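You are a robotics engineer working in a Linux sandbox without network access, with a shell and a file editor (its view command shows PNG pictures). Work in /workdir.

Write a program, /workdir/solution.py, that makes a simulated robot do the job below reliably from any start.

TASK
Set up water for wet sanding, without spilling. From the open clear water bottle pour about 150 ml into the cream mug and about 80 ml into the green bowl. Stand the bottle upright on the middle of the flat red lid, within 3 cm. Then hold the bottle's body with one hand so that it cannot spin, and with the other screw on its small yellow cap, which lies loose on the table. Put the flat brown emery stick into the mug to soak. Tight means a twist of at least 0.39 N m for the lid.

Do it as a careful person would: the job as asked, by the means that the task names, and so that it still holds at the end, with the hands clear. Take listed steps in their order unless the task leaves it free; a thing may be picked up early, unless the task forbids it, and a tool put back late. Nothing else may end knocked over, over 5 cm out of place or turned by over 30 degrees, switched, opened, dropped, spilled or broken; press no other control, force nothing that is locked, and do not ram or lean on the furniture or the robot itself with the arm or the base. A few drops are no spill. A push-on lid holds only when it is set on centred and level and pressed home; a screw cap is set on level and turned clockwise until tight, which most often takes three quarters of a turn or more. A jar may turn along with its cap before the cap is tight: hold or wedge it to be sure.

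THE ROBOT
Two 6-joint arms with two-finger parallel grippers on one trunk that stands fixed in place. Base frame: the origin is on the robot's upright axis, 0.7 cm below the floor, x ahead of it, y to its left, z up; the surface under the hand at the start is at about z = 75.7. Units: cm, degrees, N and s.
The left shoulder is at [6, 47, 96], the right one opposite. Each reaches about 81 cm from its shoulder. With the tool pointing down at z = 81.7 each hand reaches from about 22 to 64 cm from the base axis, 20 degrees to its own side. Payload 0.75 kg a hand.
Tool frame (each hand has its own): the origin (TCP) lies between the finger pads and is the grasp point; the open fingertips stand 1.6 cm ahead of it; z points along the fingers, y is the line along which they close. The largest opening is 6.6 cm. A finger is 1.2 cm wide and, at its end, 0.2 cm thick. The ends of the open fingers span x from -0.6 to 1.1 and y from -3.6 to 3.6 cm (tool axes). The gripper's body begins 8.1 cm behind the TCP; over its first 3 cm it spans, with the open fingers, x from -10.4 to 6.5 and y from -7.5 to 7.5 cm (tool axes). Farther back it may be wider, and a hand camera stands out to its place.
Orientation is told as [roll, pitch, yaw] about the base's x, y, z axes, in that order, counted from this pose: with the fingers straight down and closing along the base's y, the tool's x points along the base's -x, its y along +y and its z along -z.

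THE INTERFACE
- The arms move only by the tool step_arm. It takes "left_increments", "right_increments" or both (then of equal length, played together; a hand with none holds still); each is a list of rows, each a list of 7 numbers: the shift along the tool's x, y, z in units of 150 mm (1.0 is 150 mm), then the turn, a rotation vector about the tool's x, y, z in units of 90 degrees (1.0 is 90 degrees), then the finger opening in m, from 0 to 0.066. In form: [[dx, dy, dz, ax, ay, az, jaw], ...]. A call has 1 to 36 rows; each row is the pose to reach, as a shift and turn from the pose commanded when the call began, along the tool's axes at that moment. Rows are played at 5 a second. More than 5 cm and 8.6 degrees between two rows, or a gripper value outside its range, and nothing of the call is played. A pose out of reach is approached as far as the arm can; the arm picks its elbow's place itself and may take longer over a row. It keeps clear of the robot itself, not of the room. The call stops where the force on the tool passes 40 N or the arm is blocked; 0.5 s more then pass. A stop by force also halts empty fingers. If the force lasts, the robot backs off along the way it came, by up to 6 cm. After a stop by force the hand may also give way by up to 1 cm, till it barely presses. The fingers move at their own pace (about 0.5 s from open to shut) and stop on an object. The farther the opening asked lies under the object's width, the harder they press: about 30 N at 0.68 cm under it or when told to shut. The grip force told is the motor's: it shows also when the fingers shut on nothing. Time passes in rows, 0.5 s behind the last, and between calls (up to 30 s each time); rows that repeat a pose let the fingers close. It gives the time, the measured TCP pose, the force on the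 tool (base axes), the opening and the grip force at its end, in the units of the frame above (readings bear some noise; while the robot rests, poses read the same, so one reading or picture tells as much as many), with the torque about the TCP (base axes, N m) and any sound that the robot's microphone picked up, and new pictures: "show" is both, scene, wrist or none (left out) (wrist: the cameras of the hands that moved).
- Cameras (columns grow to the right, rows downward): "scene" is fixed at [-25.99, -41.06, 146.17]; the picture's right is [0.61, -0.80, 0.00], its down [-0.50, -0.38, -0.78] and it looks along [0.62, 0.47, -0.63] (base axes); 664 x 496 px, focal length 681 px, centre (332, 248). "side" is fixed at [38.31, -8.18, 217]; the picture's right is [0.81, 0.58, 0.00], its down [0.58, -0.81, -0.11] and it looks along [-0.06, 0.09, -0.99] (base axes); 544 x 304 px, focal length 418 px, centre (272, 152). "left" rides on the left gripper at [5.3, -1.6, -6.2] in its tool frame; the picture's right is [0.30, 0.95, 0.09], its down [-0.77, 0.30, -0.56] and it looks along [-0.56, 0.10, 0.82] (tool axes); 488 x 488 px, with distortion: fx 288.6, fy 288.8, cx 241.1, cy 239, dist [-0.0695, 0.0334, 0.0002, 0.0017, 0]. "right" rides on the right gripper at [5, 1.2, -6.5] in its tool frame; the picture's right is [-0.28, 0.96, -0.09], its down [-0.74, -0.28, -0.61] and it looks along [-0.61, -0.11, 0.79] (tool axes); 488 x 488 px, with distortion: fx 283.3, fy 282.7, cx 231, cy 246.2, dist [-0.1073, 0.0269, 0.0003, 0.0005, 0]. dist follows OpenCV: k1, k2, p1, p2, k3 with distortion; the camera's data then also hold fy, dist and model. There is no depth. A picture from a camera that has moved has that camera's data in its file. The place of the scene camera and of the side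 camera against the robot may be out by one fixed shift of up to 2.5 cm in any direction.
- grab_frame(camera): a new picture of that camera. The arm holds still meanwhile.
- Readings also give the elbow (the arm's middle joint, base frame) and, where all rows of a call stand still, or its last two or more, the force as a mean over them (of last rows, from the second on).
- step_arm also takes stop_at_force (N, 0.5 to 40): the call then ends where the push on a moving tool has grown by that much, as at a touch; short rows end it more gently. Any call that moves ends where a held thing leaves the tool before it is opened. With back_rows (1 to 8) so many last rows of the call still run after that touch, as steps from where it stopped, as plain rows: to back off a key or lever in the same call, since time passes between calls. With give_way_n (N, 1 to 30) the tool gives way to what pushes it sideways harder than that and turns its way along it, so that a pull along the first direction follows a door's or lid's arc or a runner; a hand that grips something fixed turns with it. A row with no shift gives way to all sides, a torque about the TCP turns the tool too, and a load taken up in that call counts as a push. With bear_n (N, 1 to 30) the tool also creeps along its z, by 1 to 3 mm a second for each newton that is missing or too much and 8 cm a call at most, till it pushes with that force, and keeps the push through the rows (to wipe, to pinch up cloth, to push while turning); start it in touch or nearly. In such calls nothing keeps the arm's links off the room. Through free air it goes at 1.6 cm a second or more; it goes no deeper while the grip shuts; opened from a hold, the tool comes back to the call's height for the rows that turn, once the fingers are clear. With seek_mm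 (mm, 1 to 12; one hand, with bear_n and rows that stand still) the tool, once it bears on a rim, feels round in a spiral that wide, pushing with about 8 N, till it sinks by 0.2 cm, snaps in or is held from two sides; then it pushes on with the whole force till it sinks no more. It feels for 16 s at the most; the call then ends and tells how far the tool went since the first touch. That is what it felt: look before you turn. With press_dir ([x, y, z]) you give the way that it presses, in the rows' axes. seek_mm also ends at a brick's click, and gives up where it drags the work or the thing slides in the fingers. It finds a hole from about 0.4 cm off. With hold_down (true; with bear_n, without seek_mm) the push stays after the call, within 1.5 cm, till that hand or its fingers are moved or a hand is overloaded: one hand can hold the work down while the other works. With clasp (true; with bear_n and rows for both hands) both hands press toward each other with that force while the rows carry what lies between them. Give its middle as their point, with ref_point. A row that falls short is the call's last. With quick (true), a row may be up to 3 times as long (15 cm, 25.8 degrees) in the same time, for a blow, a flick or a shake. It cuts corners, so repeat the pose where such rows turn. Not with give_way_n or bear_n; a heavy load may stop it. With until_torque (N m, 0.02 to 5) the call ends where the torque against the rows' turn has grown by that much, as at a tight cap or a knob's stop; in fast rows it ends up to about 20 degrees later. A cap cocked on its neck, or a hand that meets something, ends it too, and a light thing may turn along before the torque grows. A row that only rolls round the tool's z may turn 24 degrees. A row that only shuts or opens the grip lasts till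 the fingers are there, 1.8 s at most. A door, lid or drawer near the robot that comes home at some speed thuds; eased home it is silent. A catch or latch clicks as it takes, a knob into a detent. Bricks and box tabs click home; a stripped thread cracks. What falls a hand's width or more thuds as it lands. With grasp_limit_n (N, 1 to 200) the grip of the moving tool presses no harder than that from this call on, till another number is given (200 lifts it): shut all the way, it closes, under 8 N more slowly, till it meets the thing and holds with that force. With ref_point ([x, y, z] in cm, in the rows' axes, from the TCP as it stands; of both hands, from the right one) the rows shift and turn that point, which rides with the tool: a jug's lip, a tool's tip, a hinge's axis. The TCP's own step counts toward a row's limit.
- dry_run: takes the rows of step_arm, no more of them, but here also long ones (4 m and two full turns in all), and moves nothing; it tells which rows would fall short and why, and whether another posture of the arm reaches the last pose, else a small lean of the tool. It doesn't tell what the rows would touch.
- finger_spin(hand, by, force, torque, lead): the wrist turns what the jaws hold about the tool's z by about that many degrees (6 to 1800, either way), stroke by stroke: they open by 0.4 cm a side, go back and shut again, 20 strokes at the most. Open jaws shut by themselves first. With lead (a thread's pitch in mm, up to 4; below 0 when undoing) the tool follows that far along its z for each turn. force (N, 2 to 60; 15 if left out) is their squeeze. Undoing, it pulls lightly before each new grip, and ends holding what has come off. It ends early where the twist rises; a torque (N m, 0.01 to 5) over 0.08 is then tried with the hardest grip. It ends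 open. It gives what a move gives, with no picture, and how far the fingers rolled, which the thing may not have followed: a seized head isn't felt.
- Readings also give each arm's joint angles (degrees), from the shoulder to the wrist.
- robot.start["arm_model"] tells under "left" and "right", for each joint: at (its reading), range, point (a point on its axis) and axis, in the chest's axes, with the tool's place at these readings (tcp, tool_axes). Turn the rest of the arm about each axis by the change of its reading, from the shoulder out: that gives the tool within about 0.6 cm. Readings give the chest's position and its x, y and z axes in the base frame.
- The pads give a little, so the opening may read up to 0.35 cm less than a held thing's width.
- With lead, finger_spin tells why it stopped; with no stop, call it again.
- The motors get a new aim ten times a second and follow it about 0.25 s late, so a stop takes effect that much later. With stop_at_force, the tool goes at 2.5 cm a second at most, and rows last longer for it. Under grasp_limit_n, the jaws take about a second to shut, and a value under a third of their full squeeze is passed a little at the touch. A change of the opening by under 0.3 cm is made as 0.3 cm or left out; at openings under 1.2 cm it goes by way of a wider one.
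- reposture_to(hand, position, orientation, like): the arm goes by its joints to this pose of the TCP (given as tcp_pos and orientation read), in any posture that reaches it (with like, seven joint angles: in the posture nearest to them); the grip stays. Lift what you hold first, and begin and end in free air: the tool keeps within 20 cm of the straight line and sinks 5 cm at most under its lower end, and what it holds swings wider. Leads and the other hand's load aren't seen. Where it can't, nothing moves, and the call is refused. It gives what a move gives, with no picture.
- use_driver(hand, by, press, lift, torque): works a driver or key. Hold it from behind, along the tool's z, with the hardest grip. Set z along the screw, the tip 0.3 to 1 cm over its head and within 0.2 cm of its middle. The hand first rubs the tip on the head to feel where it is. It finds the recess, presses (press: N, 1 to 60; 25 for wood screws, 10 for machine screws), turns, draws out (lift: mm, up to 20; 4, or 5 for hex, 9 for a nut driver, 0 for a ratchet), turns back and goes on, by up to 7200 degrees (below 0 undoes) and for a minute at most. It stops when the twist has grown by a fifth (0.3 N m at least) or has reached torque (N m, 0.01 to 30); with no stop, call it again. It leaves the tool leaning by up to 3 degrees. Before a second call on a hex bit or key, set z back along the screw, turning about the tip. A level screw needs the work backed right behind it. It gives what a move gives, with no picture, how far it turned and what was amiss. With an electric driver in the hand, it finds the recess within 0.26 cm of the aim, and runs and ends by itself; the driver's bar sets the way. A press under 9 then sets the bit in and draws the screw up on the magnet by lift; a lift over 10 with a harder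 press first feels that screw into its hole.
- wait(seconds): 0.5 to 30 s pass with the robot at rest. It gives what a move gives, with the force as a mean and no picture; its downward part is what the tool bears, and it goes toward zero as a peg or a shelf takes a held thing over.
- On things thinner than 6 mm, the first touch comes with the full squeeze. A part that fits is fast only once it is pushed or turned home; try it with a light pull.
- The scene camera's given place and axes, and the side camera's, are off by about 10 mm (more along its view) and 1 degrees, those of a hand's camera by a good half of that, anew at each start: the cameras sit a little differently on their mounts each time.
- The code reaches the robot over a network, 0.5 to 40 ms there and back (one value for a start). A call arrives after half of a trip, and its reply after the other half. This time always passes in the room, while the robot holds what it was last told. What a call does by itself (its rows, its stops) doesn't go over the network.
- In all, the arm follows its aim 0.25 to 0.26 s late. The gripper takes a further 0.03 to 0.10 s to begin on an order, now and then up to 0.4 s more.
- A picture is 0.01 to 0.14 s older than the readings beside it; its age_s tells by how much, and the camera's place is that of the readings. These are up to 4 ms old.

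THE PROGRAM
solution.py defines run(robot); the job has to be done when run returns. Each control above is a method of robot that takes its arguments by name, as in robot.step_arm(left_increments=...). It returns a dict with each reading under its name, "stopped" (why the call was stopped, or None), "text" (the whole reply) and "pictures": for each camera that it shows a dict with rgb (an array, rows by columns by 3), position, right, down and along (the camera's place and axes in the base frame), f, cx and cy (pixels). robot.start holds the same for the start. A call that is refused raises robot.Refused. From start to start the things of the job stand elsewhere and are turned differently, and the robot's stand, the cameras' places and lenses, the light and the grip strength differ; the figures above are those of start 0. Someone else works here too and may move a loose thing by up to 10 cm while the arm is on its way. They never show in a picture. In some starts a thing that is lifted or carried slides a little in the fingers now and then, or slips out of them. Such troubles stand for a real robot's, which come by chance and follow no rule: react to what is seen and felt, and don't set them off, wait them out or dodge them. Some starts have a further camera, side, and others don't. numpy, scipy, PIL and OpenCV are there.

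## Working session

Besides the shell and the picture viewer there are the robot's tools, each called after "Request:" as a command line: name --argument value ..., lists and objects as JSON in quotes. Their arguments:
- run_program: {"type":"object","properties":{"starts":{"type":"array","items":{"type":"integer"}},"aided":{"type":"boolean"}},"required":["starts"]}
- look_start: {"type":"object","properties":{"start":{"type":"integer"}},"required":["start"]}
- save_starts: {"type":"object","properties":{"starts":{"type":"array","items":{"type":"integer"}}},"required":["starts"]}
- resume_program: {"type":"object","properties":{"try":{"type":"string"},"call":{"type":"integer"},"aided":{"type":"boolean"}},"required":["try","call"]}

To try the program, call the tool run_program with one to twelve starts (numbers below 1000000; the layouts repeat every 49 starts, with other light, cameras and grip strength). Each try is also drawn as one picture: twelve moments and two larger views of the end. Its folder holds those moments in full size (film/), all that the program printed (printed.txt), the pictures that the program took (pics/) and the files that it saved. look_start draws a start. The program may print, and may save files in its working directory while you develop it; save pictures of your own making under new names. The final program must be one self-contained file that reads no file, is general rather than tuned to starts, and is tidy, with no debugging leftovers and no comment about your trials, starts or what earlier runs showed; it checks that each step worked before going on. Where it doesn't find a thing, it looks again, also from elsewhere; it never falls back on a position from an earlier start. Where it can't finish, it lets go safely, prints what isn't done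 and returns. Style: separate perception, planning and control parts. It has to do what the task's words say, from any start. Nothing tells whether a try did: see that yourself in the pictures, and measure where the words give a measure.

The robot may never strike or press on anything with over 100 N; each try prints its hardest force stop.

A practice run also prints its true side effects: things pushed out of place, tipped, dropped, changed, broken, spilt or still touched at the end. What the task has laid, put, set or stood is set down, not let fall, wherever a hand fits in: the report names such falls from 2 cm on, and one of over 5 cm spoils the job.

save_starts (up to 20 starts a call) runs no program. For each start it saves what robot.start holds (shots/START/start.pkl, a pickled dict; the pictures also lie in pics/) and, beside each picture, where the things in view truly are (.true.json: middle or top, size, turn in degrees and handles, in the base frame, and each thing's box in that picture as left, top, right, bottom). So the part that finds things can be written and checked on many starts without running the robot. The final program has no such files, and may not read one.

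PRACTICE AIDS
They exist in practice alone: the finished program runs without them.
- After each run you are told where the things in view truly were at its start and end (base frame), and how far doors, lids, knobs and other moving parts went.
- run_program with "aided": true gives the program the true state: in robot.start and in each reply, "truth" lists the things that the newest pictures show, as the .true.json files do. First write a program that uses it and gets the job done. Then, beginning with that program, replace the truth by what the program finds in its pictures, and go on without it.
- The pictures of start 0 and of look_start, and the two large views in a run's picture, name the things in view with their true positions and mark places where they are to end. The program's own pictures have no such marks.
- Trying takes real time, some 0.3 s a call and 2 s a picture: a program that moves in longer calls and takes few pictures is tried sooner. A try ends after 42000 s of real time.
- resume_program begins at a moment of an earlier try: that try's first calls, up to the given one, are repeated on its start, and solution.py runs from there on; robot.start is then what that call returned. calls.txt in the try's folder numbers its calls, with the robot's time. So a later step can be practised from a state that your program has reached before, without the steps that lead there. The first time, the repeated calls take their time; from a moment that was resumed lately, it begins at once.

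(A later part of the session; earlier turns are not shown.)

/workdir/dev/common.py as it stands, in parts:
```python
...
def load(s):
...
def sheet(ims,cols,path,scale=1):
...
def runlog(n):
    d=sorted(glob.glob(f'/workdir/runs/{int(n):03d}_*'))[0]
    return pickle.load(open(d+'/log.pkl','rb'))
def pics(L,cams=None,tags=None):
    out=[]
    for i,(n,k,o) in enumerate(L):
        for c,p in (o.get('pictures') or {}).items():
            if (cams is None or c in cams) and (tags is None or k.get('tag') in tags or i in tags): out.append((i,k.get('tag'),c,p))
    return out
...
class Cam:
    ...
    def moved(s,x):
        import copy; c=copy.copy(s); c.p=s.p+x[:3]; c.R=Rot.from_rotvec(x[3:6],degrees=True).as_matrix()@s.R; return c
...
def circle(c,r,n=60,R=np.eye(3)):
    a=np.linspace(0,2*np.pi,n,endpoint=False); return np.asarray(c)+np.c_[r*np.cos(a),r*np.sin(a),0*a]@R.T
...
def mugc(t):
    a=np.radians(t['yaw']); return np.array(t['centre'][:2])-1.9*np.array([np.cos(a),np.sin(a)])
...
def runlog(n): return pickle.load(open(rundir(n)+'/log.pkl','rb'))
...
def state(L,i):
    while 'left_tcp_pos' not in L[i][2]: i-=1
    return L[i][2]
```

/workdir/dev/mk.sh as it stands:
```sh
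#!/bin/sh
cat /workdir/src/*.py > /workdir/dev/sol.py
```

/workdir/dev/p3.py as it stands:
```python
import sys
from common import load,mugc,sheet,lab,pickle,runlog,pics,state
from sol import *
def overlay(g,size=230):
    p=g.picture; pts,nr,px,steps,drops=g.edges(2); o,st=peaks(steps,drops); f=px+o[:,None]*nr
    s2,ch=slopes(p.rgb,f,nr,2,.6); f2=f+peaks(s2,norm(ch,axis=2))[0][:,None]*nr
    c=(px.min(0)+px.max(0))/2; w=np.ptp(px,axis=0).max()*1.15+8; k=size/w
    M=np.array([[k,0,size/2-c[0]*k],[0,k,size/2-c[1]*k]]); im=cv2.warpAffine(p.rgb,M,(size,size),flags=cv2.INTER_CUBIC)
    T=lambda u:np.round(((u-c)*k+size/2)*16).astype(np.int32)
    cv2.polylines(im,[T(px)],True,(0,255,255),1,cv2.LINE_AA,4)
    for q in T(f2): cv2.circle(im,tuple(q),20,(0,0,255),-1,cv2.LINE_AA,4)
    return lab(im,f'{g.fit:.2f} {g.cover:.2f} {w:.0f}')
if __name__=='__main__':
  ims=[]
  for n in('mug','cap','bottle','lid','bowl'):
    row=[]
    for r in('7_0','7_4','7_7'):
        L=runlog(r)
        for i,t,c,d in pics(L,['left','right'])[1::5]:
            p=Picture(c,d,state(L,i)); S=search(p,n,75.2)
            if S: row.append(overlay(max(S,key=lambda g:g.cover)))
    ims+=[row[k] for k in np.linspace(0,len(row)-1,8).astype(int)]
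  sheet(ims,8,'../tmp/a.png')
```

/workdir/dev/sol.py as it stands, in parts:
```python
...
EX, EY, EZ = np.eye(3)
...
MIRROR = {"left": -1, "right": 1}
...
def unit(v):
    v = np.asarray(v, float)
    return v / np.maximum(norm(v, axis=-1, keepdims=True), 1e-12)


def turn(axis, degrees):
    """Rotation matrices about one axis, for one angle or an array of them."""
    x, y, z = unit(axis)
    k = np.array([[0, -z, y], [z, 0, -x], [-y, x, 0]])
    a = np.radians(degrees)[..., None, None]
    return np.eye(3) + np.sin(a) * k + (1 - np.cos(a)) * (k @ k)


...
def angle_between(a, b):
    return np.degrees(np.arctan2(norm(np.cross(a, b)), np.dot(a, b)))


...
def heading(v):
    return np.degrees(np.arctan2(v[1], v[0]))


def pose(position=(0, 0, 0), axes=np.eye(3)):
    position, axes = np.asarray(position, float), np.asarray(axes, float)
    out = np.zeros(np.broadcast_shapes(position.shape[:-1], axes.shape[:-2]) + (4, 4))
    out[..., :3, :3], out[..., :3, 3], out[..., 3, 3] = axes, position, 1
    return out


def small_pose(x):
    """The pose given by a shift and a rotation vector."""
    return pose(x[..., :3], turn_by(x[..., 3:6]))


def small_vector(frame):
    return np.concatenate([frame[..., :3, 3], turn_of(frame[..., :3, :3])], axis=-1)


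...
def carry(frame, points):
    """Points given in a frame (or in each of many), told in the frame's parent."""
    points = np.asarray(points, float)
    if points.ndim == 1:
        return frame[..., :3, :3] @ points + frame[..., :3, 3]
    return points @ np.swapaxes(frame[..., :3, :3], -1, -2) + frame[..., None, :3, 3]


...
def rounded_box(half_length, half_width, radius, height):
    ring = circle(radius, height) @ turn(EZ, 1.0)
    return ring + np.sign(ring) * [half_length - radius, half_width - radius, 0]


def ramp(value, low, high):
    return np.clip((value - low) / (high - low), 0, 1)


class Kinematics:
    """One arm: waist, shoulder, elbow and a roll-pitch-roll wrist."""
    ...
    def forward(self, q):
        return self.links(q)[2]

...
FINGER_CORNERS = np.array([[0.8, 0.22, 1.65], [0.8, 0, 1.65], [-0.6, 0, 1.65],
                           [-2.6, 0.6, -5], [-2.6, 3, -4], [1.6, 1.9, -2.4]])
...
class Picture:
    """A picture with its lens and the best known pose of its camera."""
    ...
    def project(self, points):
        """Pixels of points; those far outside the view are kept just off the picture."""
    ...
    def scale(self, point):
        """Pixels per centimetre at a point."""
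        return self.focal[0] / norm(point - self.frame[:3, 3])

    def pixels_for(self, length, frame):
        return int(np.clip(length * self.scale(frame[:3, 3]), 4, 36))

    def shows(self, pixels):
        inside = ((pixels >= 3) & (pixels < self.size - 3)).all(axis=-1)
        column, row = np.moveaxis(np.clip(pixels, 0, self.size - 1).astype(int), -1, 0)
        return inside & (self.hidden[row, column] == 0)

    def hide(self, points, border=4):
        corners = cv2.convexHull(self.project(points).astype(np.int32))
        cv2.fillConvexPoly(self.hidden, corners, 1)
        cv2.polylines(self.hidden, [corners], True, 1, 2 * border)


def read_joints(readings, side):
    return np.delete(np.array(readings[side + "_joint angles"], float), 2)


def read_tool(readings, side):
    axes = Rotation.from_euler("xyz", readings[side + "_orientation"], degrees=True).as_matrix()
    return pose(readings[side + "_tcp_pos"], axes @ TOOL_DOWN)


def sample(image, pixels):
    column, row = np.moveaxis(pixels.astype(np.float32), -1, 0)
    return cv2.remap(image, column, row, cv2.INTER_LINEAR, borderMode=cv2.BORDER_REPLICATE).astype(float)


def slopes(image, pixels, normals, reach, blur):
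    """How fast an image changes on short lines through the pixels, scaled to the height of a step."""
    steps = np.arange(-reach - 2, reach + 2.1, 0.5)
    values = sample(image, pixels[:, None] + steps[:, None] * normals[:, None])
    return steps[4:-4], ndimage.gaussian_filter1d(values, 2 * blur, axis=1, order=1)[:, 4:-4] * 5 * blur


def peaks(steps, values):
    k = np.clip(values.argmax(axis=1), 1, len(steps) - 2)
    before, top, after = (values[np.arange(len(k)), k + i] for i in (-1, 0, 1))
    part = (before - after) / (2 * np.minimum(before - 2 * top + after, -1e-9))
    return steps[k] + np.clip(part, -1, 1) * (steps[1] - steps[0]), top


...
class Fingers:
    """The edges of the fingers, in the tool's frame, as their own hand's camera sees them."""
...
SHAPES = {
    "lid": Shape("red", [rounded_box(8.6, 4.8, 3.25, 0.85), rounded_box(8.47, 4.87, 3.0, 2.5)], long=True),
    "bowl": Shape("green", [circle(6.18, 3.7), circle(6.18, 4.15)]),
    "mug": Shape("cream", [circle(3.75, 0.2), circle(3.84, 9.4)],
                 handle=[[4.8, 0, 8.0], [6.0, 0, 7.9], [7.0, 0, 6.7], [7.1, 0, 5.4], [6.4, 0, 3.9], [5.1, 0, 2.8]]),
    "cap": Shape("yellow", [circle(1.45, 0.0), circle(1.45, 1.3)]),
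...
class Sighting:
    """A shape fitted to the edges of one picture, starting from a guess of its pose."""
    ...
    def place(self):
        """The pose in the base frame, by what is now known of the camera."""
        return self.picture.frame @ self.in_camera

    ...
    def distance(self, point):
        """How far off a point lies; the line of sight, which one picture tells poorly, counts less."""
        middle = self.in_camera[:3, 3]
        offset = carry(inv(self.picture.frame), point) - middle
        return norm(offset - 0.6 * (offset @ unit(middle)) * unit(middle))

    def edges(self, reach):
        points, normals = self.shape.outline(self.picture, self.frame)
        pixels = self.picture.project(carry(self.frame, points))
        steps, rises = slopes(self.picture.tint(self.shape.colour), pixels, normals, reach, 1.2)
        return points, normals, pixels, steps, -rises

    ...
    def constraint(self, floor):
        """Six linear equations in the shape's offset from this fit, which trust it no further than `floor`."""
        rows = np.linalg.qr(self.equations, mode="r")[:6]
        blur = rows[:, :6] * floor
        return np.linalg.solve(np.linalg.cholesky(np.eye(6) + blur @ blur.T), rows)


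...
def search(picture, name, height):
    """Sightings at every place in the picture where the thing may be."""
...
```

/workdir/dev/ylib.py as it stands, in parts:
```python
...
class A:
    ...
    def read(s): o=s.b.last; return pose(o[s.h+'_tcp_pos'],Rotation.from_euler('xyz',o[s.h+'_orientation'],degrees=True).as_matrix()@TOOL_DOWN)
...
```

View /workdir/tmp/a.png

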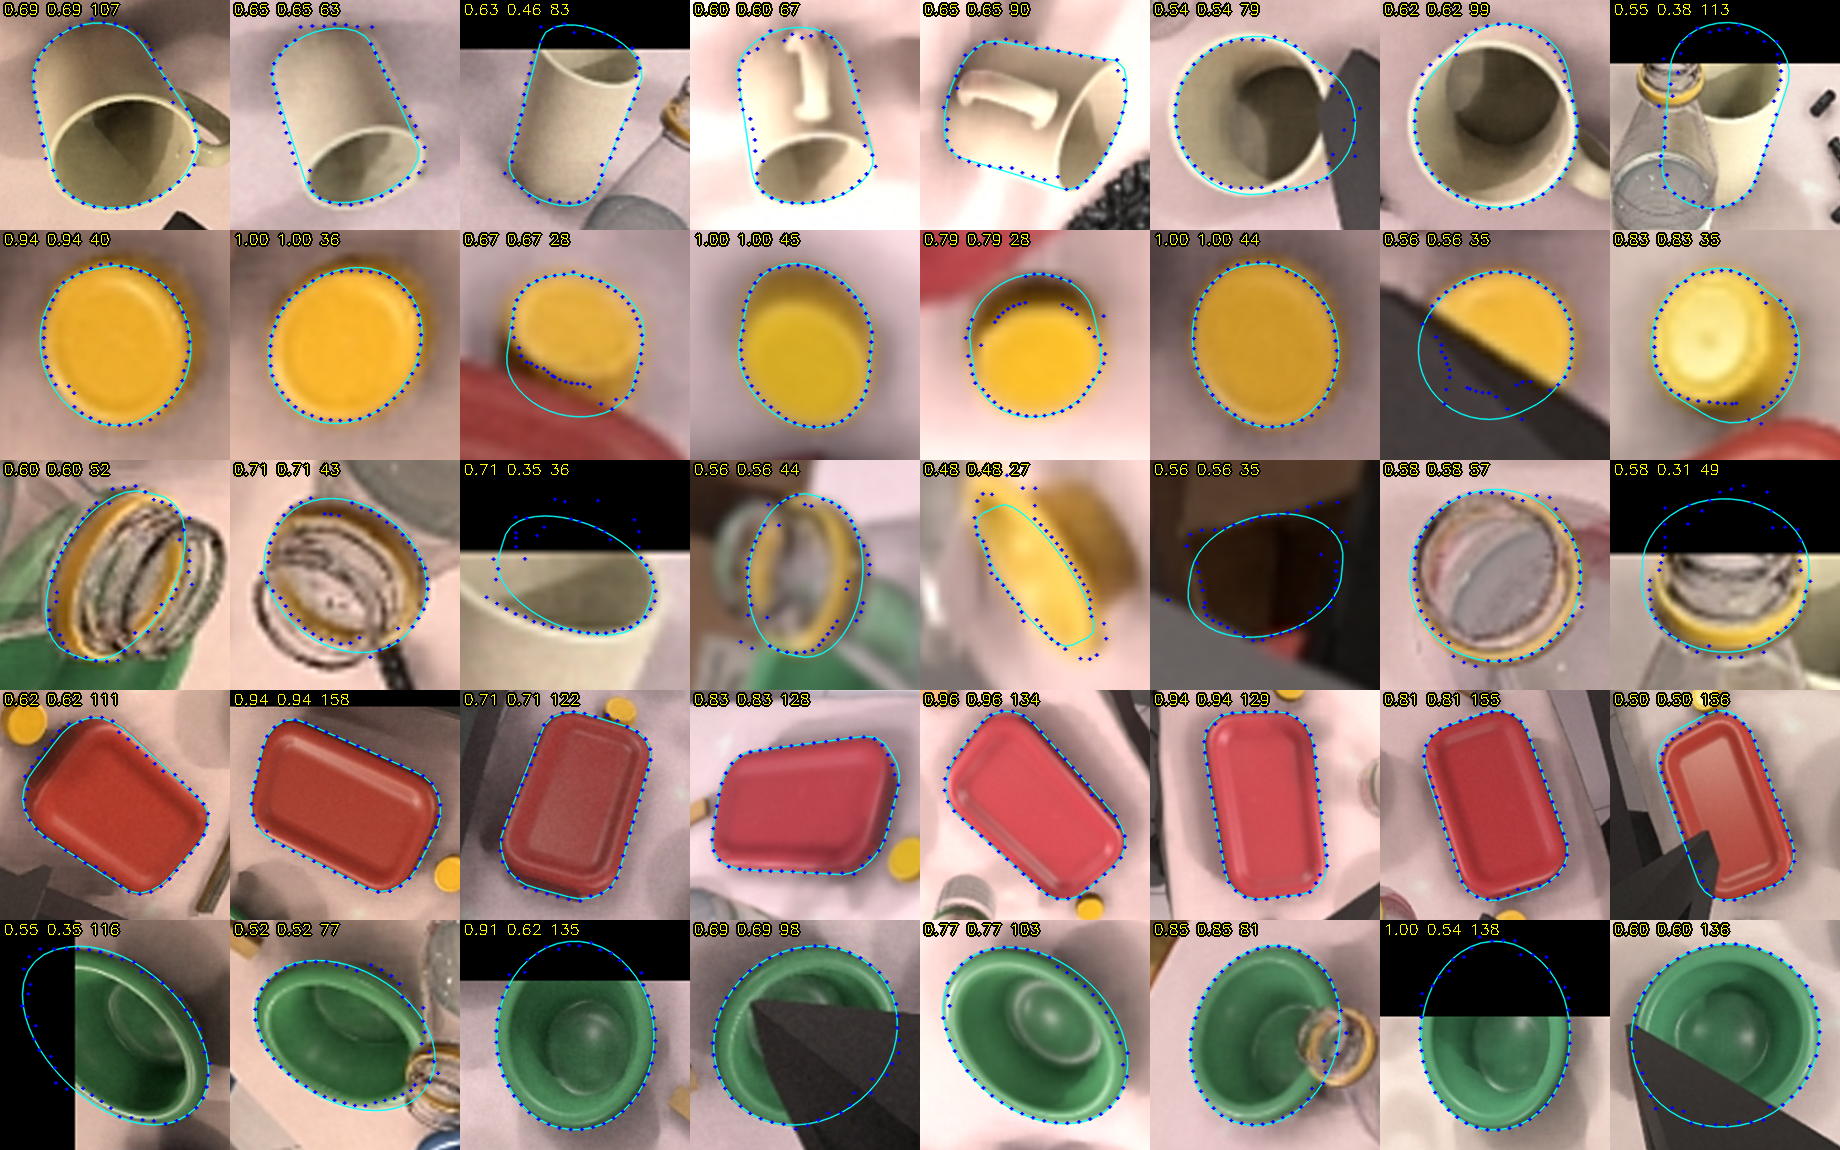

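```bash
cd /workdir/src; cat > ../dev/ed.py <<'E'
class F:
    def __init__(s,n):
        import glob; s.p=glob.glob(f'/workdir/src/{n}*')[0]; s.s=open(s.p).read()
    def __enter__(s): return s
    def __exit__(s,t,*a):
        if t is None: open(s.p,'w').write(s.s)
    def __call__(s,a,b,n=1):
        assert s.s.count(a)>=1,('missing',a)
        assert n==0 or s.s.count(a)==n,('count',s.s.count(a),a)
        s.s=s.s.replace(a,b)
    def span(s,a,z,b):
        i=s.s.index(a); j=s.s.index(z,i+1) if z else len(s.s); s.s=s.s[:i]+b+s.s[j:]
E
cd ../dev; python3 - <<'E'
from ed import F
with F('20') as f:
    f.span('class Shape:','class Fingers:','''def silhouette(picture, frame, body, count):
    """Points on the outline of a convex body, and the outward directions there in the picture."""
    pixels = picture.project(carry(frame, body))
    first = cv2.convexHull(pixels.astype(np.float32), returnPoints=False)[:, 0]
    second = np.roll(first, -1)
    sides = pixels[second] - pixels[first]
    lengths = norm(sides, axis=1) + 1e-9
    ends = np.cumsum(lengths)
    along = (np.arange(count) + 0.5) / count * ends[-1]
    k = np.searchsorted(ends, along)
    part = ((ends[k] - along) / lengths[k])[:, None]
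    return body[first[k]] * part + body[second[k]] * (1 - part), sides[k, ::-1] * [1, -1] / lengths[k, None]


class Shape:
    """The convex part of a thing that is traced in pictures, with its origin `lift` over the thing's foot.

    Of a hollow thing only the near side is traced, and its `mouth` if it has one.
    """

    def __init__(self, colour, layers, long=False, hollow=False, mouth=None, seed=None, handle=None):
        points = np.vstack(layers)
        self.lift = (points[:, 2].min() + points[:, 2].max()) / 2
        self.points, self.mouth, self.handle = (
            None if part is None else np.array(part) - self.lift * EZ for part in (points, mouth, handle))
        self.colour, self.seed, self.long, self.hollow = colour, seed or colour, long, hollow
        self.spread = np.array([5, 5, 1, 2, 2, 20 if long else 0.01])

    def outline(self, picture, frame):
        points, normals = silhouette(picture, frame, self.points, 48)
        if self.hollow:
            toward = unit(carry(inv(frame), picture.frame[:3, 3]) - points)
            near = (unit(points * [1, 1, 0]) * toward).sum(axis=1) > -0.25
            points, normals = points[near], normals[near]
        if self.mouth is None:
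            return points, normals
        return map(np.vstack, zip((points, normals), silhouette(picture, frame, self.mouth, 40)))


''')
    f.span('SHAPES = {','class Sighting:','''SHAPES = {
    "lid": Shape("red", [rounded_box(8.4, 2.3, 0.3, 0.1), rounded_box(8.5, 4.8, 3.1, 1.0),
                         rounded_box(8.47, 4.87, 3.0, 2.5)], long=True),
    "bowl": Shape("green", [circle(3.8, 0.3), circle(6.18, 3.7), circle(6.18, 4.15)]),
    "mug": Shape("shaded cream", [circle(3.8, 0.2), circle(3.9, 9.4)], hollow=True, mouth=circle(3.55, 9.4),
                 seed="cream", handle=[[4.8, 0, 8.0], [6.0, 0, 7.9], [7.0, 0, 6.7], [7.1, 0, 5.4], [6.4, 0, 3.9]]),
    "cap": Shape("yellow", [circle(1.5, 0.0), circle(1.5, 1.3)]),
    "bottle": Shape("pale yellow", [circle(1.6, 19.65), circle(1.6, 20.05)], hollow=True),
    "stick": Shape("brown", [rounded_box(8.0, 0.88, 0.02, z) for z in (0.0, 0.9)], long=True, seed="tan",
                   handle=[[x, 0, 0.9] for x in range(2, 8)]),
}


''')
    f('''    "tan":''','''    "shaded cream": lambda r, g, b: ramp(g - b, 0, 0.12) * (0.6 + 1.2 * ramp(g, 0.3, -0.9)),
    "tan":''')
    f('for level in (0.6, 0.25):','for level in (0.6, 0.25) if shape.hollow else (0.55,):')
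E
cat > ../src/30_world.py <<'E'
# ---------------------------------------------------------------- perception: the world from many pictures


class Mark:
    """One resting place of a thing: x, y, height of its foot over the table, and yaw."""

    def __init__(self, name, where):
        self.name, self.where, self.sightings = name, np.array(where, float), []
        self.expected = self.where.copy()


class World:
    """Where the things are, found together with the errors of the cameras and of the arms' readings."""

    SOURCES = ("left", "right", "scene", "side")
    # Likely errors of a source: joint offsets, pose of the arm's base, pose of the camera on its mount.
    ARM_ERRORS = [0.8, 0.8, 0.8, 2.5, 2.5, 2.5, 0.4, 0.4, 0.3, 0.35, 0.35, 0.01, 0.6, 0.6, 0.8, 0.7, 0.7, 0.7]
    FIXED_ERRORS = [1e-3] * 12 + [2.0, 2.0, 2.5, 1.2, 1.2, 1.2]
    POSTURE_ERRORS = [0.08, 0.08, 0.08, 0.25, 0.25, 0.25]
    SHAPE_ERRORS = np.array([0.04, 0.04, 0.04, 0.7, 0.7, 0.5])

    def __init__(self, start, kinematics):
        self.kinematics = kinematics
        self.mounts, self.cloths = {}, {}
        self.errors = np.zeros((len(self.SOURCES), 18))
        self.table = np.array([[NOMINAL_TABLE]])
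        self.marks, self.places, self.fingers = [], {}, []
        self.slack, self.newest = {}, {}

    @property
    def table_height(self):
        return self.table[0, 0]

    def tool(self, side, joints):
        """The tool's true pose at these joint readings."""
        offsets, base, slack = self.arm_errors(side)
        return base @ self.kinematics[side].forward(joints + offsets) @ slack

    def arm_errors(self, side):
        errors, shoulder = self.errors[self.SOURCES.index(side)], self.kinematics[side].shoulder
        slack = self.slack.get(self.newest.get(side), np.zeros(6))
        return errors[:6], pose(shoulder) @ small_pose(errors[6:12]) @ pose(-shoulder), small_pose(slack)

    def mount(self, source):
        return self.mounts[source] @ small_pose(self.errors[self.SOURCES.index(source), 12:])

    def holders(self, pictures, slack):
        """The pose of what carries the camera, for each of the pictures."""
        frames = np.tile(np.eye(4), (len(pictures), 1, 1))
        for side, arm in self.kinematics.items():
            own = [i for i, picture in enumerate(pictures) if picture.source == side]
            if own:
                offsets, base, _ = self.arm_errors(side)
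                frames[own] = base @ arm.forward([pictures[i].joints + offsets for i in own]) @ small_pose(slack[own])
        return frames

    def develop(self, source, data, readings):
        """Turn a camera's reply into a picture that knows its pose and what its fingers hide."""
        picture = Picture(source, data, readings, self.cloths.get(source))
        holder = read_tool(readings, source) if source in MIRROR else np.eye(4)
        self.mounts.setdefault(source, inv(holder) @ picture.frame)
        self.newest[source] = picture
        holder = self.holders([picture], np.zeros((1, 6)))[0]
        picture.frame = holder @ self.mount(source)
        if source in MIRROR:
            if not self.cloths:
                sighting = Sighting(picture, Fingers(picture.jaw), holder, 36)
                if sighting.fit > 0.6:
                    self.fingers.append(sighting)
                    holder = sighting.frame
            for sign in (1, -1):
                picture.hide(carry(holder, (FINGER_CORNERS + EY * picture.jaw / 2) * [1, sign, 1]))
        return picture

    def foot(self, name):
        x, y, height, _ = self.places[name].where
        return np.array([x, y, self.table_height + height])

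    def frame(self, name):
        return pose(self.foot(name) + SHAPES[name].lift * EZ, turn(EZ, self.places[name].where[3]))

    def put(self, name, x, y, height=0.0, yaw=0.0):
        """Begin a new resting place, which pictures have yet to pin down."""
        self.places[name] = Mark(name, [x, y, height, yaw if SHAPES[name].long else 0.0])
        self.marks.append(self.places[name])

    def track(self, name, pictures, tolerance):
        """Sightings of a thing at the place where it is believed to be."""
        guess, found = self.frame(name), []
        for picture in pictures:
            if picture.shows(picture.project(carry(guess, SHAPES[name].points))).mean() > 0.35:
                found.append(Sighting(picture, SHAPES[name], guess, picture.pixels_for(tolerance, guess)))
        return [s for s in found if s.good and s.distance(guess[:3, 3]) < tolerance]

    def discover(self, name, pictures, tolerance):
        """The best set of sightings, one to a picture, that agree on a place."""
        found = [s for picture in pictures for s in search(picture, name, self.table_height)]
        found = sorted((s for s in found if not self.explained(s)), key=lambda s: s.cover)
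        groups = [list({s.picture: s for s in found if s.distance(seed.place[:3, 3]) < tolerance}.values())
                  for seed in found]
        return max(groups, key=support, default=[])

    def explained(self, sighting):
        """Whether another thing was sighted better at the same spot of the same picture."""
        ray = sighting.in_camera[:3, 3]
        return any(other.picture is sighting.picture and other.shape is not sighting.shape
                   and other.cover > sighting.cover - 0.1 and angle_between(ray, other.in_camera[:3, 3]) < 1
                   for mark in self.places.values() for other in mark.sightings)

    def observe(self, name, pictures, tolerance=1.2, needed=1.0):
        """Add what the pictures show of a thing, which may have been moved. Tells whether they show it."""
        found = self.track(name, pictures, tolerance) if name in self.places else []
        if support(found) < needed:
            elsewhere = self.discover(name, pictures, tolerance)
            if support(elsewhere) >= needed:
                found, best = elsewhere, max(elsewhere, key=lambda s: s.cover).place
                self.put(name, *best[:2, 3], yaw=heading(best[:3, 0]))
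        if found:
            mark = self.places[name]
            mark.sightings = [s for s in mark.sightings if s.picture not in pictures] + found
        return bool(found)

    def handle_heading(self, name, pictures):
        """The direction of the mug's handle, or of the stick's bare wooden end."""
        shape, frame = SHAPES[name], self.frame(name)
        turns = np.arange(0, 360, 180 if shape.long else 10)
        votes = np.zeros(len(turns))
        for sighting in self.places[name].sightings:
            picture = sighting.picture
            if picture in pictures:
                pixels = picture.project(carry(frame @ pose(axes=turn(EZ, turns)), shape.handle))
                tint = picture.tint(shape.seed).copy()
                if shape.hollow:
                    body = cv2.convexHull(picture.project(carry(frame, shape.points)).astype(np.int32))
                    cv2.fillConvexPoly(tint, body, 0.3)
                votes += ((np.minimum(sample(tint, pixels), 0.8) - 0.3) * picture.shows(pixels)).sum(axis=1)
        return self.places[name].where[3] + turns[votes.argmax()]

    def adjust(self, rounds=3):
        """Robust least squares over all sightings so far."""
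        marks = [mark for mark in self.marks if mark.sightings]
        sightings = [s for mark in marks for s in mark.sightings] + self.fingers
        if not marks:
            return
        pictures = list(dict.fromkeys(s.picture for s in sightings))
        view = np.array([pictures.index(s.picture) for s in sightings])
        source = np.array([self.SOURCES.index(s.picture.source) for s in sightings])
        owner = np.array([i for i, mark in enumerate(marks) for _ in mark.sightings] + [0] * len(self.fingers))
        things = len(sightings) - len(self.fingers)
        lifts = np.outer([s.shape.lift for s in sightings[:things]], EZ)
        where, expected = np.array([m.where for m in marks]), np.array([m.expected for m in marks])
        slack = np.array([self.slack.get(picture, np.zeros(6)) for picture in pictures])
        yaws = np.array([heading(s.place[:3, 0]) for s in sightings[:things]])
        flips = 180 * np.round((yaws - where[owner[:things], 3]) / 180)
        seen = inv([s.in_camera for s in sightings])
        rules = np.array([s.constraint(self.SHAPE_ERRORS) for s in sightings])

        def misfits():
            frames = self.holders(pictures, slack)[view]
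            mounts = np.array([self.mount(name) if name in self.mounts else np.eye(4) for name in self.SOURCES])
            cameras, at = frames @ mounts[source], where[owner[:things]]
            frames[:things] = pose(at[:, :3] + lifts + self.table_height * EZ, turn(EZ, at[:, 3] + flips))
            return np.einsum("nij,nj->ni", rules[..., :6], small_vector(seen @ inv(cameras) @ frames)) + rules[..., 6]

        raised = expected[:, 2:3] > 0
        solve_blocks(misfits, rounds, [
            (self.errors, source, 0, [self.ARM_ERRORS] * 2 + [self.FIXED_ERRORS] * 2),
            (slack, view, 0, self.POSTURE_ERRORS),
            (where, owner, expected, [5, 5, 0.03, 30] + raised * [0, 0, 0.1, 0]),
            (self.table, 0 * view, NOMINAL_TABLE, 2.0)])
        for mark, values in zip(marks, where):
            mark.where = values
        self.slack = dict(zip(pictures, slack))
        self.place_cameras(pictures)

    def place_cameras(self, pictures):
        slack = np.array([self.slack.get(picture, np.zeros(6)) for picture in pictures])
        for picture, holder in zip(pictures, self.holders(pictures, slack)):
            picture.frame = holder @ self.mount(picture.source)

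    def build(self, pictures):
        """Find all things afresh: the large ones first, which correct the cameras for the small ones."""
        self.marks, self.places = [], {}
        for names, tolerance in ((("lid", "bowl"), 8.0), (("mug", "cap"), 3.0), (SHAPES, 1.5), (SHAPES, 0.8)):
            for name in names:
                self.observe(name, pictures, tolerance)
            self.adjust(6)
            self.place_cameras(pictures)

    def learn_cloth(self, pictures):
        """Keep the cloth's colour in each camera, for pictures that show little of it."""
        for source in self.mounts:
            own = [picture for picture in pictures if picture.source == source]
            self.cloths[source] = np.median([unit(picture.cloth) for picture in own], axis=0)


def support(sightings):
    return sum(sighting.cover for sighting in sightings)


def solve_blocks(misfits, rounds, groups):
    """Gauss-Newton steps with outlier weights, changing the unknowns in place.

    A group is: unknowns (blocks by entries), the block that each misfit hangs on, expected values, likely errors.
    """
    for left in range(rounds, 0, -1):
        base, columns = misfits(), []
        for values, block, _, _ in groups:
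            slope = np.zeros(base.shape + values.shape)
            for k in range(values.shape[1]):
                values[:, k] += 1e-4
                slope[np.arange(len(base)), :, block, k] = (misfits() - base) * 1e4
                values[:, k] -= 1e-4
            columns.append(slope.reshape(base.shape + (-1,)))
        weights = 1 / np.sqrt(1 + (base**2).sum(axis=1, keepdims=True) / (9 * 4.0 ** max(left - 3, 0)))
        slope = (np.concatenate(columns, axis=2) * weights[..., None]).reshape(base.size, -1)
        stiffness = np.concatenate([np.broadcast_to(likely, v.shape).ravel() ** -2.0 for v, _, _, likely in groups])
        strain = np.concatenate([(values - expected).ravel() for values, _, expected, _ in groups])
        step = np.linalg.solve(slope.T @ slope + np.diag(stiffness),
                               slope.T @ (base * weights).ravel() + stiffness * strain)
        for values, _, _, _ in groups:
            values -= step[:values.size].reshape(values.shape)
            step = step[values.size:]


E
cat > ../src/05_facts.py <<'E'
NOMINAL_TABLE = 75.5

E
./mk.sh; cat > p4.py <<'E'
import sys,time
from common import load,mugc,sheet,lab,pickle,runlog,pics,state
from sol import *
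np.set_printoptions(suppress=True,precision=2,linewidth=200)
for r in('7_0','7_4','7_7'):
  L=runlog(r); st=L[0][2]; tr=load(int(r[2:]))[1]
  for sub in(slice(0,None,1),slice(0,None,3),slice(1,None,3)):
    t0=time.time(); W=World(st,{h:Kinematics(h,st) for h in MIRROR}); A=pics(L)
    P=[W.develop(c,d,state(L,i)) for i,t,c,d in A[:4]+A[4:][sub]]
    W.build(P); print(r,len(P),'fing',len(W.fingers),'t',round(time.time()-t0),'z',round(W.table_height-tr['bottle']['foot_top_z'][0],2),'slack',np.std(list(W.slack.values()),0))
    print(*[f"{n} {len(m.sightings)} {m.where[:3]-np.r_[mugc(tr[n]) if n=='mug' else tr[n]['centre'][:2],0]}" for n,m in W.places.items()],[(round(W.handle_heading(n,P)),tr[n]['yaw']) for n in('mug','stick')])
    print(W.errors[:2])
E
python3 p4.py
```

```text
7_0 40 fing 16 t 15 z -0.04 slack [0.02 0.02 0.02 0.07 0.05 0.05]
lid 39 [ 0.21 -0.09 -0.01] bowl 40 [ 0.15 -0.11  0.03] mug 18 [ 0.39 -0.08  0.06] cap 40 [ 0.28 -0.1  -0.06] bottle 33 [ 0.24 -0.14 -0.04] stick 36 [ 0.09 -0.05  0.02] [(99, 101.0), (16, -163.0)]
[[ 0.64  0.41  0.13 -1.56 -2.1  -1.69 -0.26 -0.25 -0.06  0.03 -0.26 -0.   -0.58 -0.28 -0.14 -0.4  -0.56  0.1 ]
 [-0.51  0.3  -0.17 -0.06  1.33 -1.47  0.3   0.18  0.07 -0.06  0.05 -0.    0.16  0.39  0.84  0.18 -0.64  0.1 ]]
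7_0 16 fing 7 t 6 z -0.04 slack [0.02 0.02 0.02 0.08 0.04 0.03]
lid 15 [ 0.17 -0.09  0.  ] bowl 16 [ 0.11 -0.13  0.03] mug 10 [ 0.39 -0.13  0.04] cap 16 [ 0.26 -0.1  -0.03] bottle 12 [ 0.21 -0.16 -0.05] stick 13 [ 0.04 -0.06  0.01] [(105, 101.0), (16, -163.0)]
[[ 0.65  0.25  0.21 -1.67 -2.12 -1.76 -0.28 -0.29 -0.07  0.   -0.08 -0.   -0.57 -0.28 -0.13 -0.41 -0.59  0.06]
 [-0.52  0.38 -0.13 -0.02  1.33 -1.3   0.31  0.21  0.08 -0.06 -0.03 -0.    0.16  0.41  0.79  0.2  -0.54  0.05]]
7_0 16 fing 6 t 6 z -0.11 slack [0.02 0.02 0.01 0.06 0.04 0.05]
lid 15 [ 0.03  0.07 -0.  ] bowl 16 [-0.05  0.01  0.02] mug 6 [0.26 0.17 0.02] cap 16 [ 0.12  0.05 -0.02] bottle 12 [ 0.09 -0.07 -0.01] stick 15 [-0.11  0.11  0.01] [(100, 101.0), (16, -163.0)]
[[ 0.8   0.22  0.2  -1.52 -2.06 -1.6  -0.23 -0.09  0.04  0.26 -0.17 -0.   -0.58 -0.28 -0.14 -0.35 -0.56  0.12]
 [-0.08  0.2  -0.1  -0.09  1.17 -0.98  0.26  0.05 -0.03 -0.03  0.03 -0.    0.14  0.38  0.9   0.17 -0.51  0.17]]
7_4 40 fing 29 t 12 z -0.06 slack [0.02 0.03 0.02 0.06 0.06 0.06]
lid 39 [ 0.64 -0.18 -0.03] bowl 33 [ 0.56 -0.07  0.03] mug 21 [ 0.56 -0.26  0.05] cap 39 [ 0.64 -0.2  -0.06] bottle 34 [ 0.59 -0.09 -0.02] stick 29 [ 0.6  -0.09  0.03] [(238, -116.0), (123, -57.0)]
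[[-0.52 -0.13 -0.06  1.96 -1.3   1.04  0.15  0.15 -0.08 -0.3   0.21  0.   -0.06  0.64 -0.39 -0.49  0.1   0.18]
 [ 0.21  0.31 -0.08 -0.45 -2.41 -0.04 -0.23 -0.16  0.13 -0.24 -0.27  0.   -0.32 -0.47 -0.2  -0.14 -0.19 -0.41]]
7_4 16 fing 12 t 5 z -0.2 slack [0.02 0.02 0.02 0.06 0.05 0.05]
lid 15 [ 0.61 -0.14 -0.01] bowl 13 [ 0.52 -0.03  0.01] mug 10 [ 0.52 -0.23  0.02] cap 15 [ 0.6  -0.18 -0.03] bottle 13 [ 0.55 -0.09  0.01] stick 14 [ 0.57 -0.04  0.01] [(238, -116.0), (123, -57.0)]
[[-0.56 -0.11  0.19  2.08 -1.44  0.9   0.16  0.09 -0.02 -0.09  0.05  0.   -0.07  0.66 -0.39 -0.45  0.17  0.17]
 [ 0.19  0.37 -0.07 -0.47 -2.42 -0.01 -0.22 -0.09  0.08 -0.22 -0.14  0.   -0.32 -0.47 -0.2  -0.1  -0.18 -0.43]]
7_4 16 fing 11 t 5 z -0.07 slack [0.02 0.02 0.02 0.04 0.05 0.05]
lid 15 [ 0.64 -0.24 -0.01] bowl 13 [ 0.56 -0.12  0.01] mug 8 [ 0.57 -0.33  0.03] cap 16 [ 0.64 -0.28 -0.04] bottle 13 [ 0.58 -0.19 -0.02] stick 10 [ 0.6  -0.14  0.02] [(239, -116.0), (123, -57.0)]
[[-0.48 -0.05 -0.22  1.96 -1.22  1.12  0.11  0.11 -0.04 -0.15  0.1   0.   -0.05  0.64 -0.39 -0.47  0.07  0.17]
 [ 0.04  0.05  0.12 -0.32 -2.4  -0.31 -0.19 -0.1   0.09 -0.29 -0.2   0.   -0.3  -0.47 -0.2  -0.12 -0.3  -0.36]]
7_7 40 fing 21 t 13 z -0.09 slack [0.02 0.02 0.02 0.06 0.05 0.05]
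lid 39 [-0.09  0.06 -0.01] bowl 39 [-0.12 -0.03  0.01] mug 27 [-0.2   0.05  0.08] cap 40 [-0.05 -0.05 -0.06] bottle 29 [-0.15 -0.07 -0.05] stick 27 [-0.16  0.01  0.03] [(142, 138.0), (314, 134.0)]
[[-0.84  0.15  0.22  2.47 -0.48  1.74 -0.12  0.15 -0.1  -0.2  -0.15  0.    0.08  0.12  0.23 -0.51  0.56  0.42]
 [-0.53  0.06  0.49  1.48  0.19  2.25  0.08 -0.11  0.18  0.09 -0.12 -0.    0.52 -0.14 -0.94  0.33  0.27 -0.31]]
7_7 16 fing 7 t 5 z -0.14 slack [0.02 0.02 0.01 0.06 0.05 0.07]
lid 15 [ 0.02  0.07 -0.  ] bowl 15 [0. 0. 0.] mug 11 [-0.09  0.08  0.04] cap 16 [ 0.05 -0.04 -0.03] bottle 13 [-0.04 -0.07 -0.02] stick 8 [-0.03  0.    0.01] [(141, 138.0), (314, 134.0)]
[[-0.95  0.2   0.1   2.54 -0.51  1.7  -0.14  0.17 -0.09 -0.08 -0.11  0.    0.08  0.13  0.22 -0.49  0.54  0.41]
 [-0.64  0.12  0.21  1.49  0.25  1.95  0.08 -0.12  0.17  0.01  0.06 -0.    0.57 -0.15 -0.91  0.35  0.06 -0.24]]
7_7 16 fing 8 t 5 z -0.01 slack [0.01 0.02 0.02 0.05 0.05 0.05]
lid 15 [-0.22  0.12 -0.  ] bowl 15 [-0.23  0.06 -0.  ] mug 10 [-0.35  0.14  0.04] cap 16 [-0.2   0.01 -0.03] bottle 11 [-0.3   0.03 -0.01] stick 13 [-0.28  0.08  0.01] [(144, 138.0), (314, 134.0)]
[[-0.75 -0.24  0.22  2.45 -0.21  1.99 -0.08  0.14 -0.09 -0.06 -0.01  0.    0.07  0.13  0.22 -0.49  0.55  0.41]
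 [-0.35 -0.02  0.42  1.42  0.25  2.26  0.06 -0.12  0.16  0.1  -0.01 -0.    0.51 -0.13 -0.95  0.36  0.27 -0.22]]
```

```bash
cd /workdir/dev; cat > p5.py <<'E'
import sys,time
from common import load,mugc,sheet,lab,pickle,runlog,pics,state
from sol import *
from p3 import overlay
np.set_printoptions(suppress=True,precision=2,linewidth=200)
ims=[];D={n:[] for n in SHAPES};fi=[]
for r in('7_0','7_4','7_7'):
    L=runlog(r); st=L[0][2]; W=World(st,{h:Kinematics(h,st) for h in MIRROR})
    P=[W.develop(c,d,state(L,i)) for i,t,c,d in pics(L)]
    f0=[]
    for p in P:
        if p.source in MIRROR:
            q=copy.copy(p); q.hidden=p.hidden*0; f0.append(Sighting(q,Fingers(p.jaw),p.frame@inv(W.mount(p.source)),36))
    print(np.array([g.fit for g in f0])); fi+=[overlay(g) for g in sorted(f0,key=lambda g:g.fit)[:15:5]]
    W.build(P)
    S=[Sighting(p,SHAPES['mug'],W.frame('mug'),5) for p in P if p.shows(p.project(W.frame('mug')[:3,3]))]; S.sort(key=lambda g:g.fit); print(np.array([g.fit for g in S])); ims+=[overlay(g) for g in S[:10:2]]
    for n,m in W.places.items():
        for s in m.sightings:
            if s.picture.source not in MIRROR: continue
            g=copy.copy(s); g.frame=W.frame(n); p=g.picture
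            pts,nr,px,steps,drops=g.edges(2); o,stg=peaks(steps,drops); f=px+o[:,None]*nr
            s2,ch=slopes(p.rgb,f,nr,2,.6); o=o+peaks(s2,norm(ch,axis=2))[0]; ok=p.shows(f)&(stg>.15)
            D[n].append(np.c_[pts,o,np.full(len(o),p.scale(g.frame[:3,3]))][ok])
    for p in P: p.tints={}
for n,d in D.items():
    d=np.vstack(d); z=d[:,2]+SHAPES[n].lift; e=np.linspace(z.min()-1e-3,z.max()+1e-3,4)
    print(n,[(round(a,1),int(k.sum()),np.percentile(d[k,3]/d[k,4],[25,50,75]),round(np.median(d[k,3]),2)) for a,b in zip(e,e[1:]) if (k:=(z>a)&(z<=b)).any()])
sheet(ims+fi,8,'../tmp/a.png')
E
python3 p5.py | sed 's/np.float64//g'
```

```text
[0.68 0.85 0.47 0.46 0.36 0.36 0.08 0.58 0.64 0.49 0.89 0.75 0.88 0.88 0.92 0.95 0.81 0.98 0.56 0.52 0.43 0.43 0.27 0.61 0.47 0.45 0.45 0.64 0.68 0.58 0.91 0.42 0.43 0.59 0.69 0.41 0.54 0.43]
[0.43 0.5  0.62 0.63 0.67 0.68 0.7  0.71 0.71 0.75 0.75 0.76 0.78 0.79 0.79 0.79 0.8  0.82]
[0.97 0.9  0.33 0.5  0.57 0.28 0.53 0.26 0.61 0.6  0.78 0.81 0.88 0.89 0.95 0.93 0.89 0.94 0.65 0.34 0.85 0.89 0.57 0.64 0.69 0.85 0.69 0.83 0.93 0.85 0.89 0.98 0.92 0.85 0.96 0.94 0.89 0.79]
[0.56 0.56 0.59 0.6  0.64 0.65 0.67 0.67 0.68 0.68 0.7  0.7  0.7  0.71 0.71 0.71 0.72 0.82 0.82]
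[0.43 0.82 0.55 0.45 0.48 0.35 0.46 0.45 0.76 0.72 0.85 0.95 0.85 0.94 0.88 0.95 0.93 0.92 0.59 0.5  0.5  0.43 0.28 0.32 0.7  0.38 0.71 0.57 0.6  0.47 0.9  0.66 0.69 0.64 0.95 0.56 0.77 0.62]
[0.36 0.41 0.44 0.45 0.48 0.48 0.5  0.55 0.57 0.59 0.6  0.62 0.62 0.65 0.66 0.67 0.68 0.69 0.7  0.7  0.71 0.73 0.79 0.8  0.81 0.82 0.83 0.84 0.89]
lid [((0.1), 612, array([-0.01,  0.06,  0.1 ]), (0.32)), ((0.9), 1092, array([-0.01,  0.02,  0.04]), (0.11)), ((1.7), 3489, array([-0.02,  0.01,  0.03]), (0.04))]
bowl [((0.3), 247, array([-0.49, -0.12, -0.05]), (-0.6)), ((1.6), 74, array([-0.23, -0.07,  0.01]), (-0.36)), ((2.9), 4036, array([-0.03, -0.  ,  0.02]), (-0.01))]
mug [((0.2), 796, array([-0.12, -0.02,  0.06]), (-0.11)), ((3.3), 230, array([-0.16,  0.  ,  0.05]), (0.01)), ((6.3), 2290, array([-0.06,  0.01,  0.07]), (0.06))]
cap [((-0.0), 2398, array([-0.41, -0.17, -0.02]), (-1.11)), ((0.4), 216, array([-0.18, -0.08, -0.01]), (-0.48)), ((0.9), 2696, array([-0.06, -0.04, -0.02]), (-0.23))]
bottle [((19.6), 2029, array([-0.08,  0.01,  0.06]), (0.06)), ((19.8), 87, array([-0.01,  0.03,  0.06]), (0.28)), ((19.9), 477, array([-0.13, -0.04,  0.03]), (-0.39))]
stick [((-0.0), 1615, array([-0.04, -0.01,  0.02]), (-0.06)), ((0.3), 66, array([-0.06, -0.02,  0.01]), (-0.08)), ((0.6), 1720, array([-0.03,  0.  ,  0.04]), (0.0))]
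```

View /workdir/tmp/a.png

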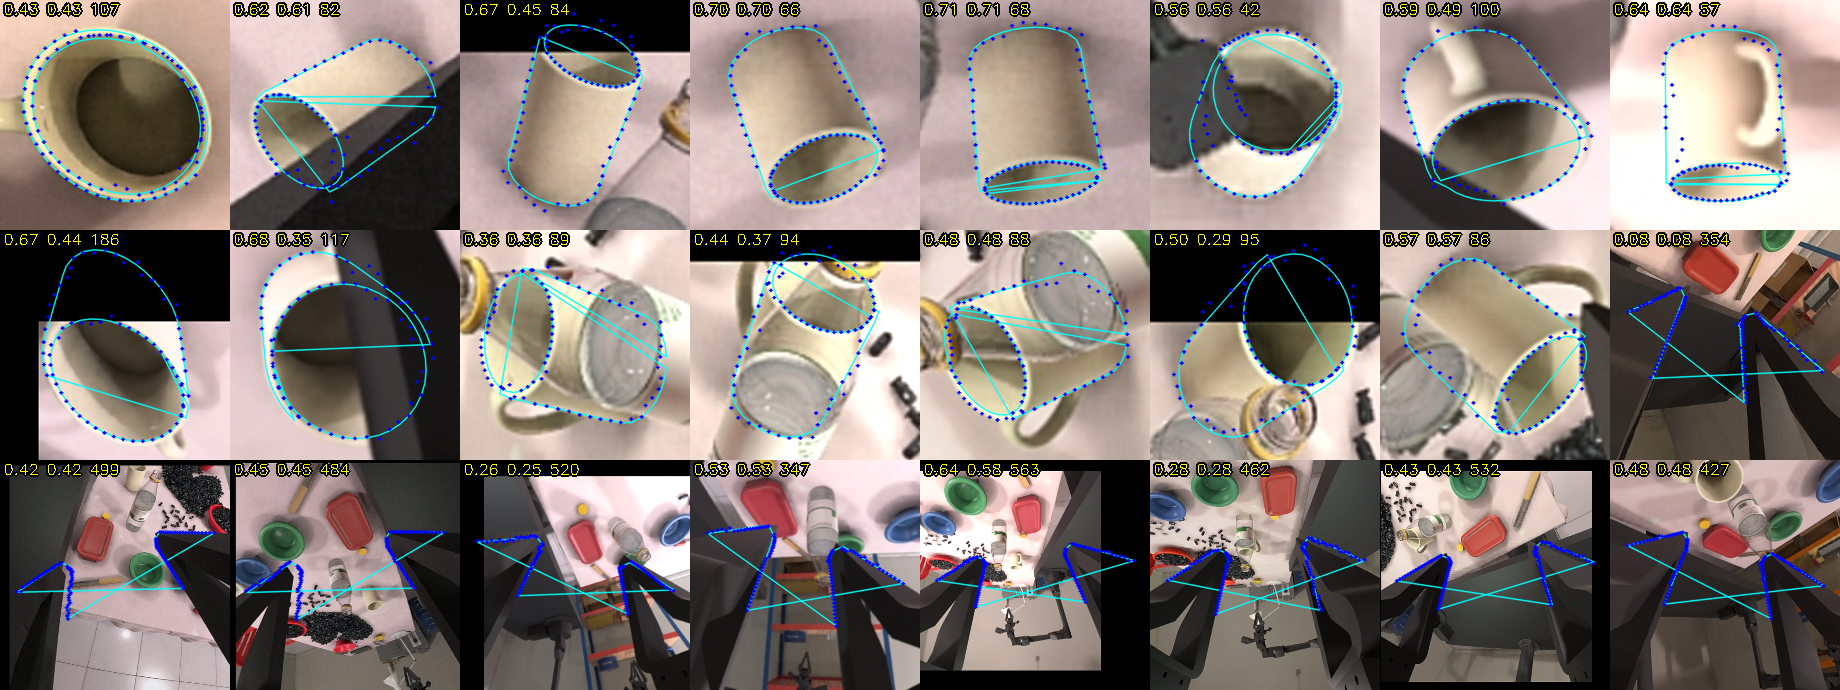

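```bash
cd /workdir/dev; python3 - <<'E'
from ed import F
with F('20') as f:
    f('for step in (min(reach, 8), min(reach, 5), 3, 2, 2):','for step in [step for step in (20, 12, 8, 5) if step < 0.8 * reach] + [4, 3, 2, 2]:')
    f('circle(1.5, 0.0), circle(1.5, 1.3)','circle(1.45, 0.1), circle(1.45, 1.3)')
    f('circle(3.8, 0.3)','circle(3.65, 0.3)')
    f('rounded_box(8.4, 2.3','rounded_box(8.45, 2.3')
    f('''    "black":''','''    "cloth": lambda r, g, b: ramp(r - g, -0.09, -0.03) * ramp(r - g, 0.3, 0.2) * ramp(abs(g - b), 0.14, 0.06) * (g > -1),
    "black":''')
with F('30') as f:
    f('''    def learn_cloth''','''    def bare_cloth(self, pictures):
        """Which cells of the table's plane are seen as uncovered cloth."""
        cells = np.dstack([GRID, np.full(GRID.shape[:2], self.table_height)])
        shown, bare = np.zeros((2,) + GRID.shape[:2])
        for picture in pictures:
            pixels = picture.project(cells)
            visible = picture.shows(pixels)
            shown += visible
            bare += visible * sample(picture.tint("cloth"), pixels)
        return bare > np.maximum(0.3 * shown, 1.2)

    def learn_cloth''')
    f('''

class Mark:''','''
GRID = np.dstack(np.mgrid[10:100, -105:105]).astype(float)


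class Mark:''')
E
./mk.sh; cat > p6.py <<'E'
import sys,time
from common import load,mugc,sheet,lab,pickle,runlog,pics,state
from sol import *
def hand_balls(jaw):
    finger=np.array([[0,0.2,1.05,0.6],[0,0.45,-0.3,1.0],[0,0.9,-2.3,1.7],[0,1.3,-5.6,2.8],[0,5.6-jaw/2,-9.3,2.6]])+[0,jaw/2,0,0]
    return np.vstack([finger,finger*[1,-1,1,1],[[0,0,-11.6,3.6],[0,0,-15.5,3.4],[0,0,-20,3.6],[-4.5,0,-12.5,2.6],[-8,0,-11,3.2],[5.2,0,-7.3,2.6]]])
ims=[];maps=[]
for r in('7_0','7_4','7_7'):
    L=runlog(r); st=L[0][2]; W=World(st,{h:Kinematics(h,st) for h in MIRROR}); A=pics(L)
    P=[W.develop(c,d,state(L,i)) for i,t,c,d in A[:4]+A[4::3]]; W.build(P); print(len(W.fingers))
    maps.append(cv2.resize(W.bare_cloth(P)[::-1,::-1].astype(np.uint8)*255,None,fx=3,fy=3,interpolation=0))
    for p in P:
        if p.source=='scene' or p.source=='side':
            k=1 if p.source=='scene' else 1.2
            im=cv2.resize(((p.rgb/255.)**.6*255).astype(np.uint8),None,fx=k,fy=k)
            for h in MIRROR:
                B=hand_balls(6.6); C=carry(W.tool(h,read_joints(st,h)),B[:,:3])
                for c,rr in zip(C,B[:,3]): cv2.circle(im,tuple((p.project(c)*k).astype(int)),int(rr*p.scale(c)*k),(0,255,255),1)
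            box=np.array([[16.5,y,83] for y in np.linspace(-60,60,30)]+[[-20,60,83],[-20,-60,83]])
            cv2.polylines(im,[(p.project(box)*k).astype(np.int32)],False,(255,255,0))
            ims.append(im)
sheet(ims[0::2]+ims[1::2]+maps,3,'../tmp/a.png')
E
python3 p6.py
```

```text
10
13
11
```

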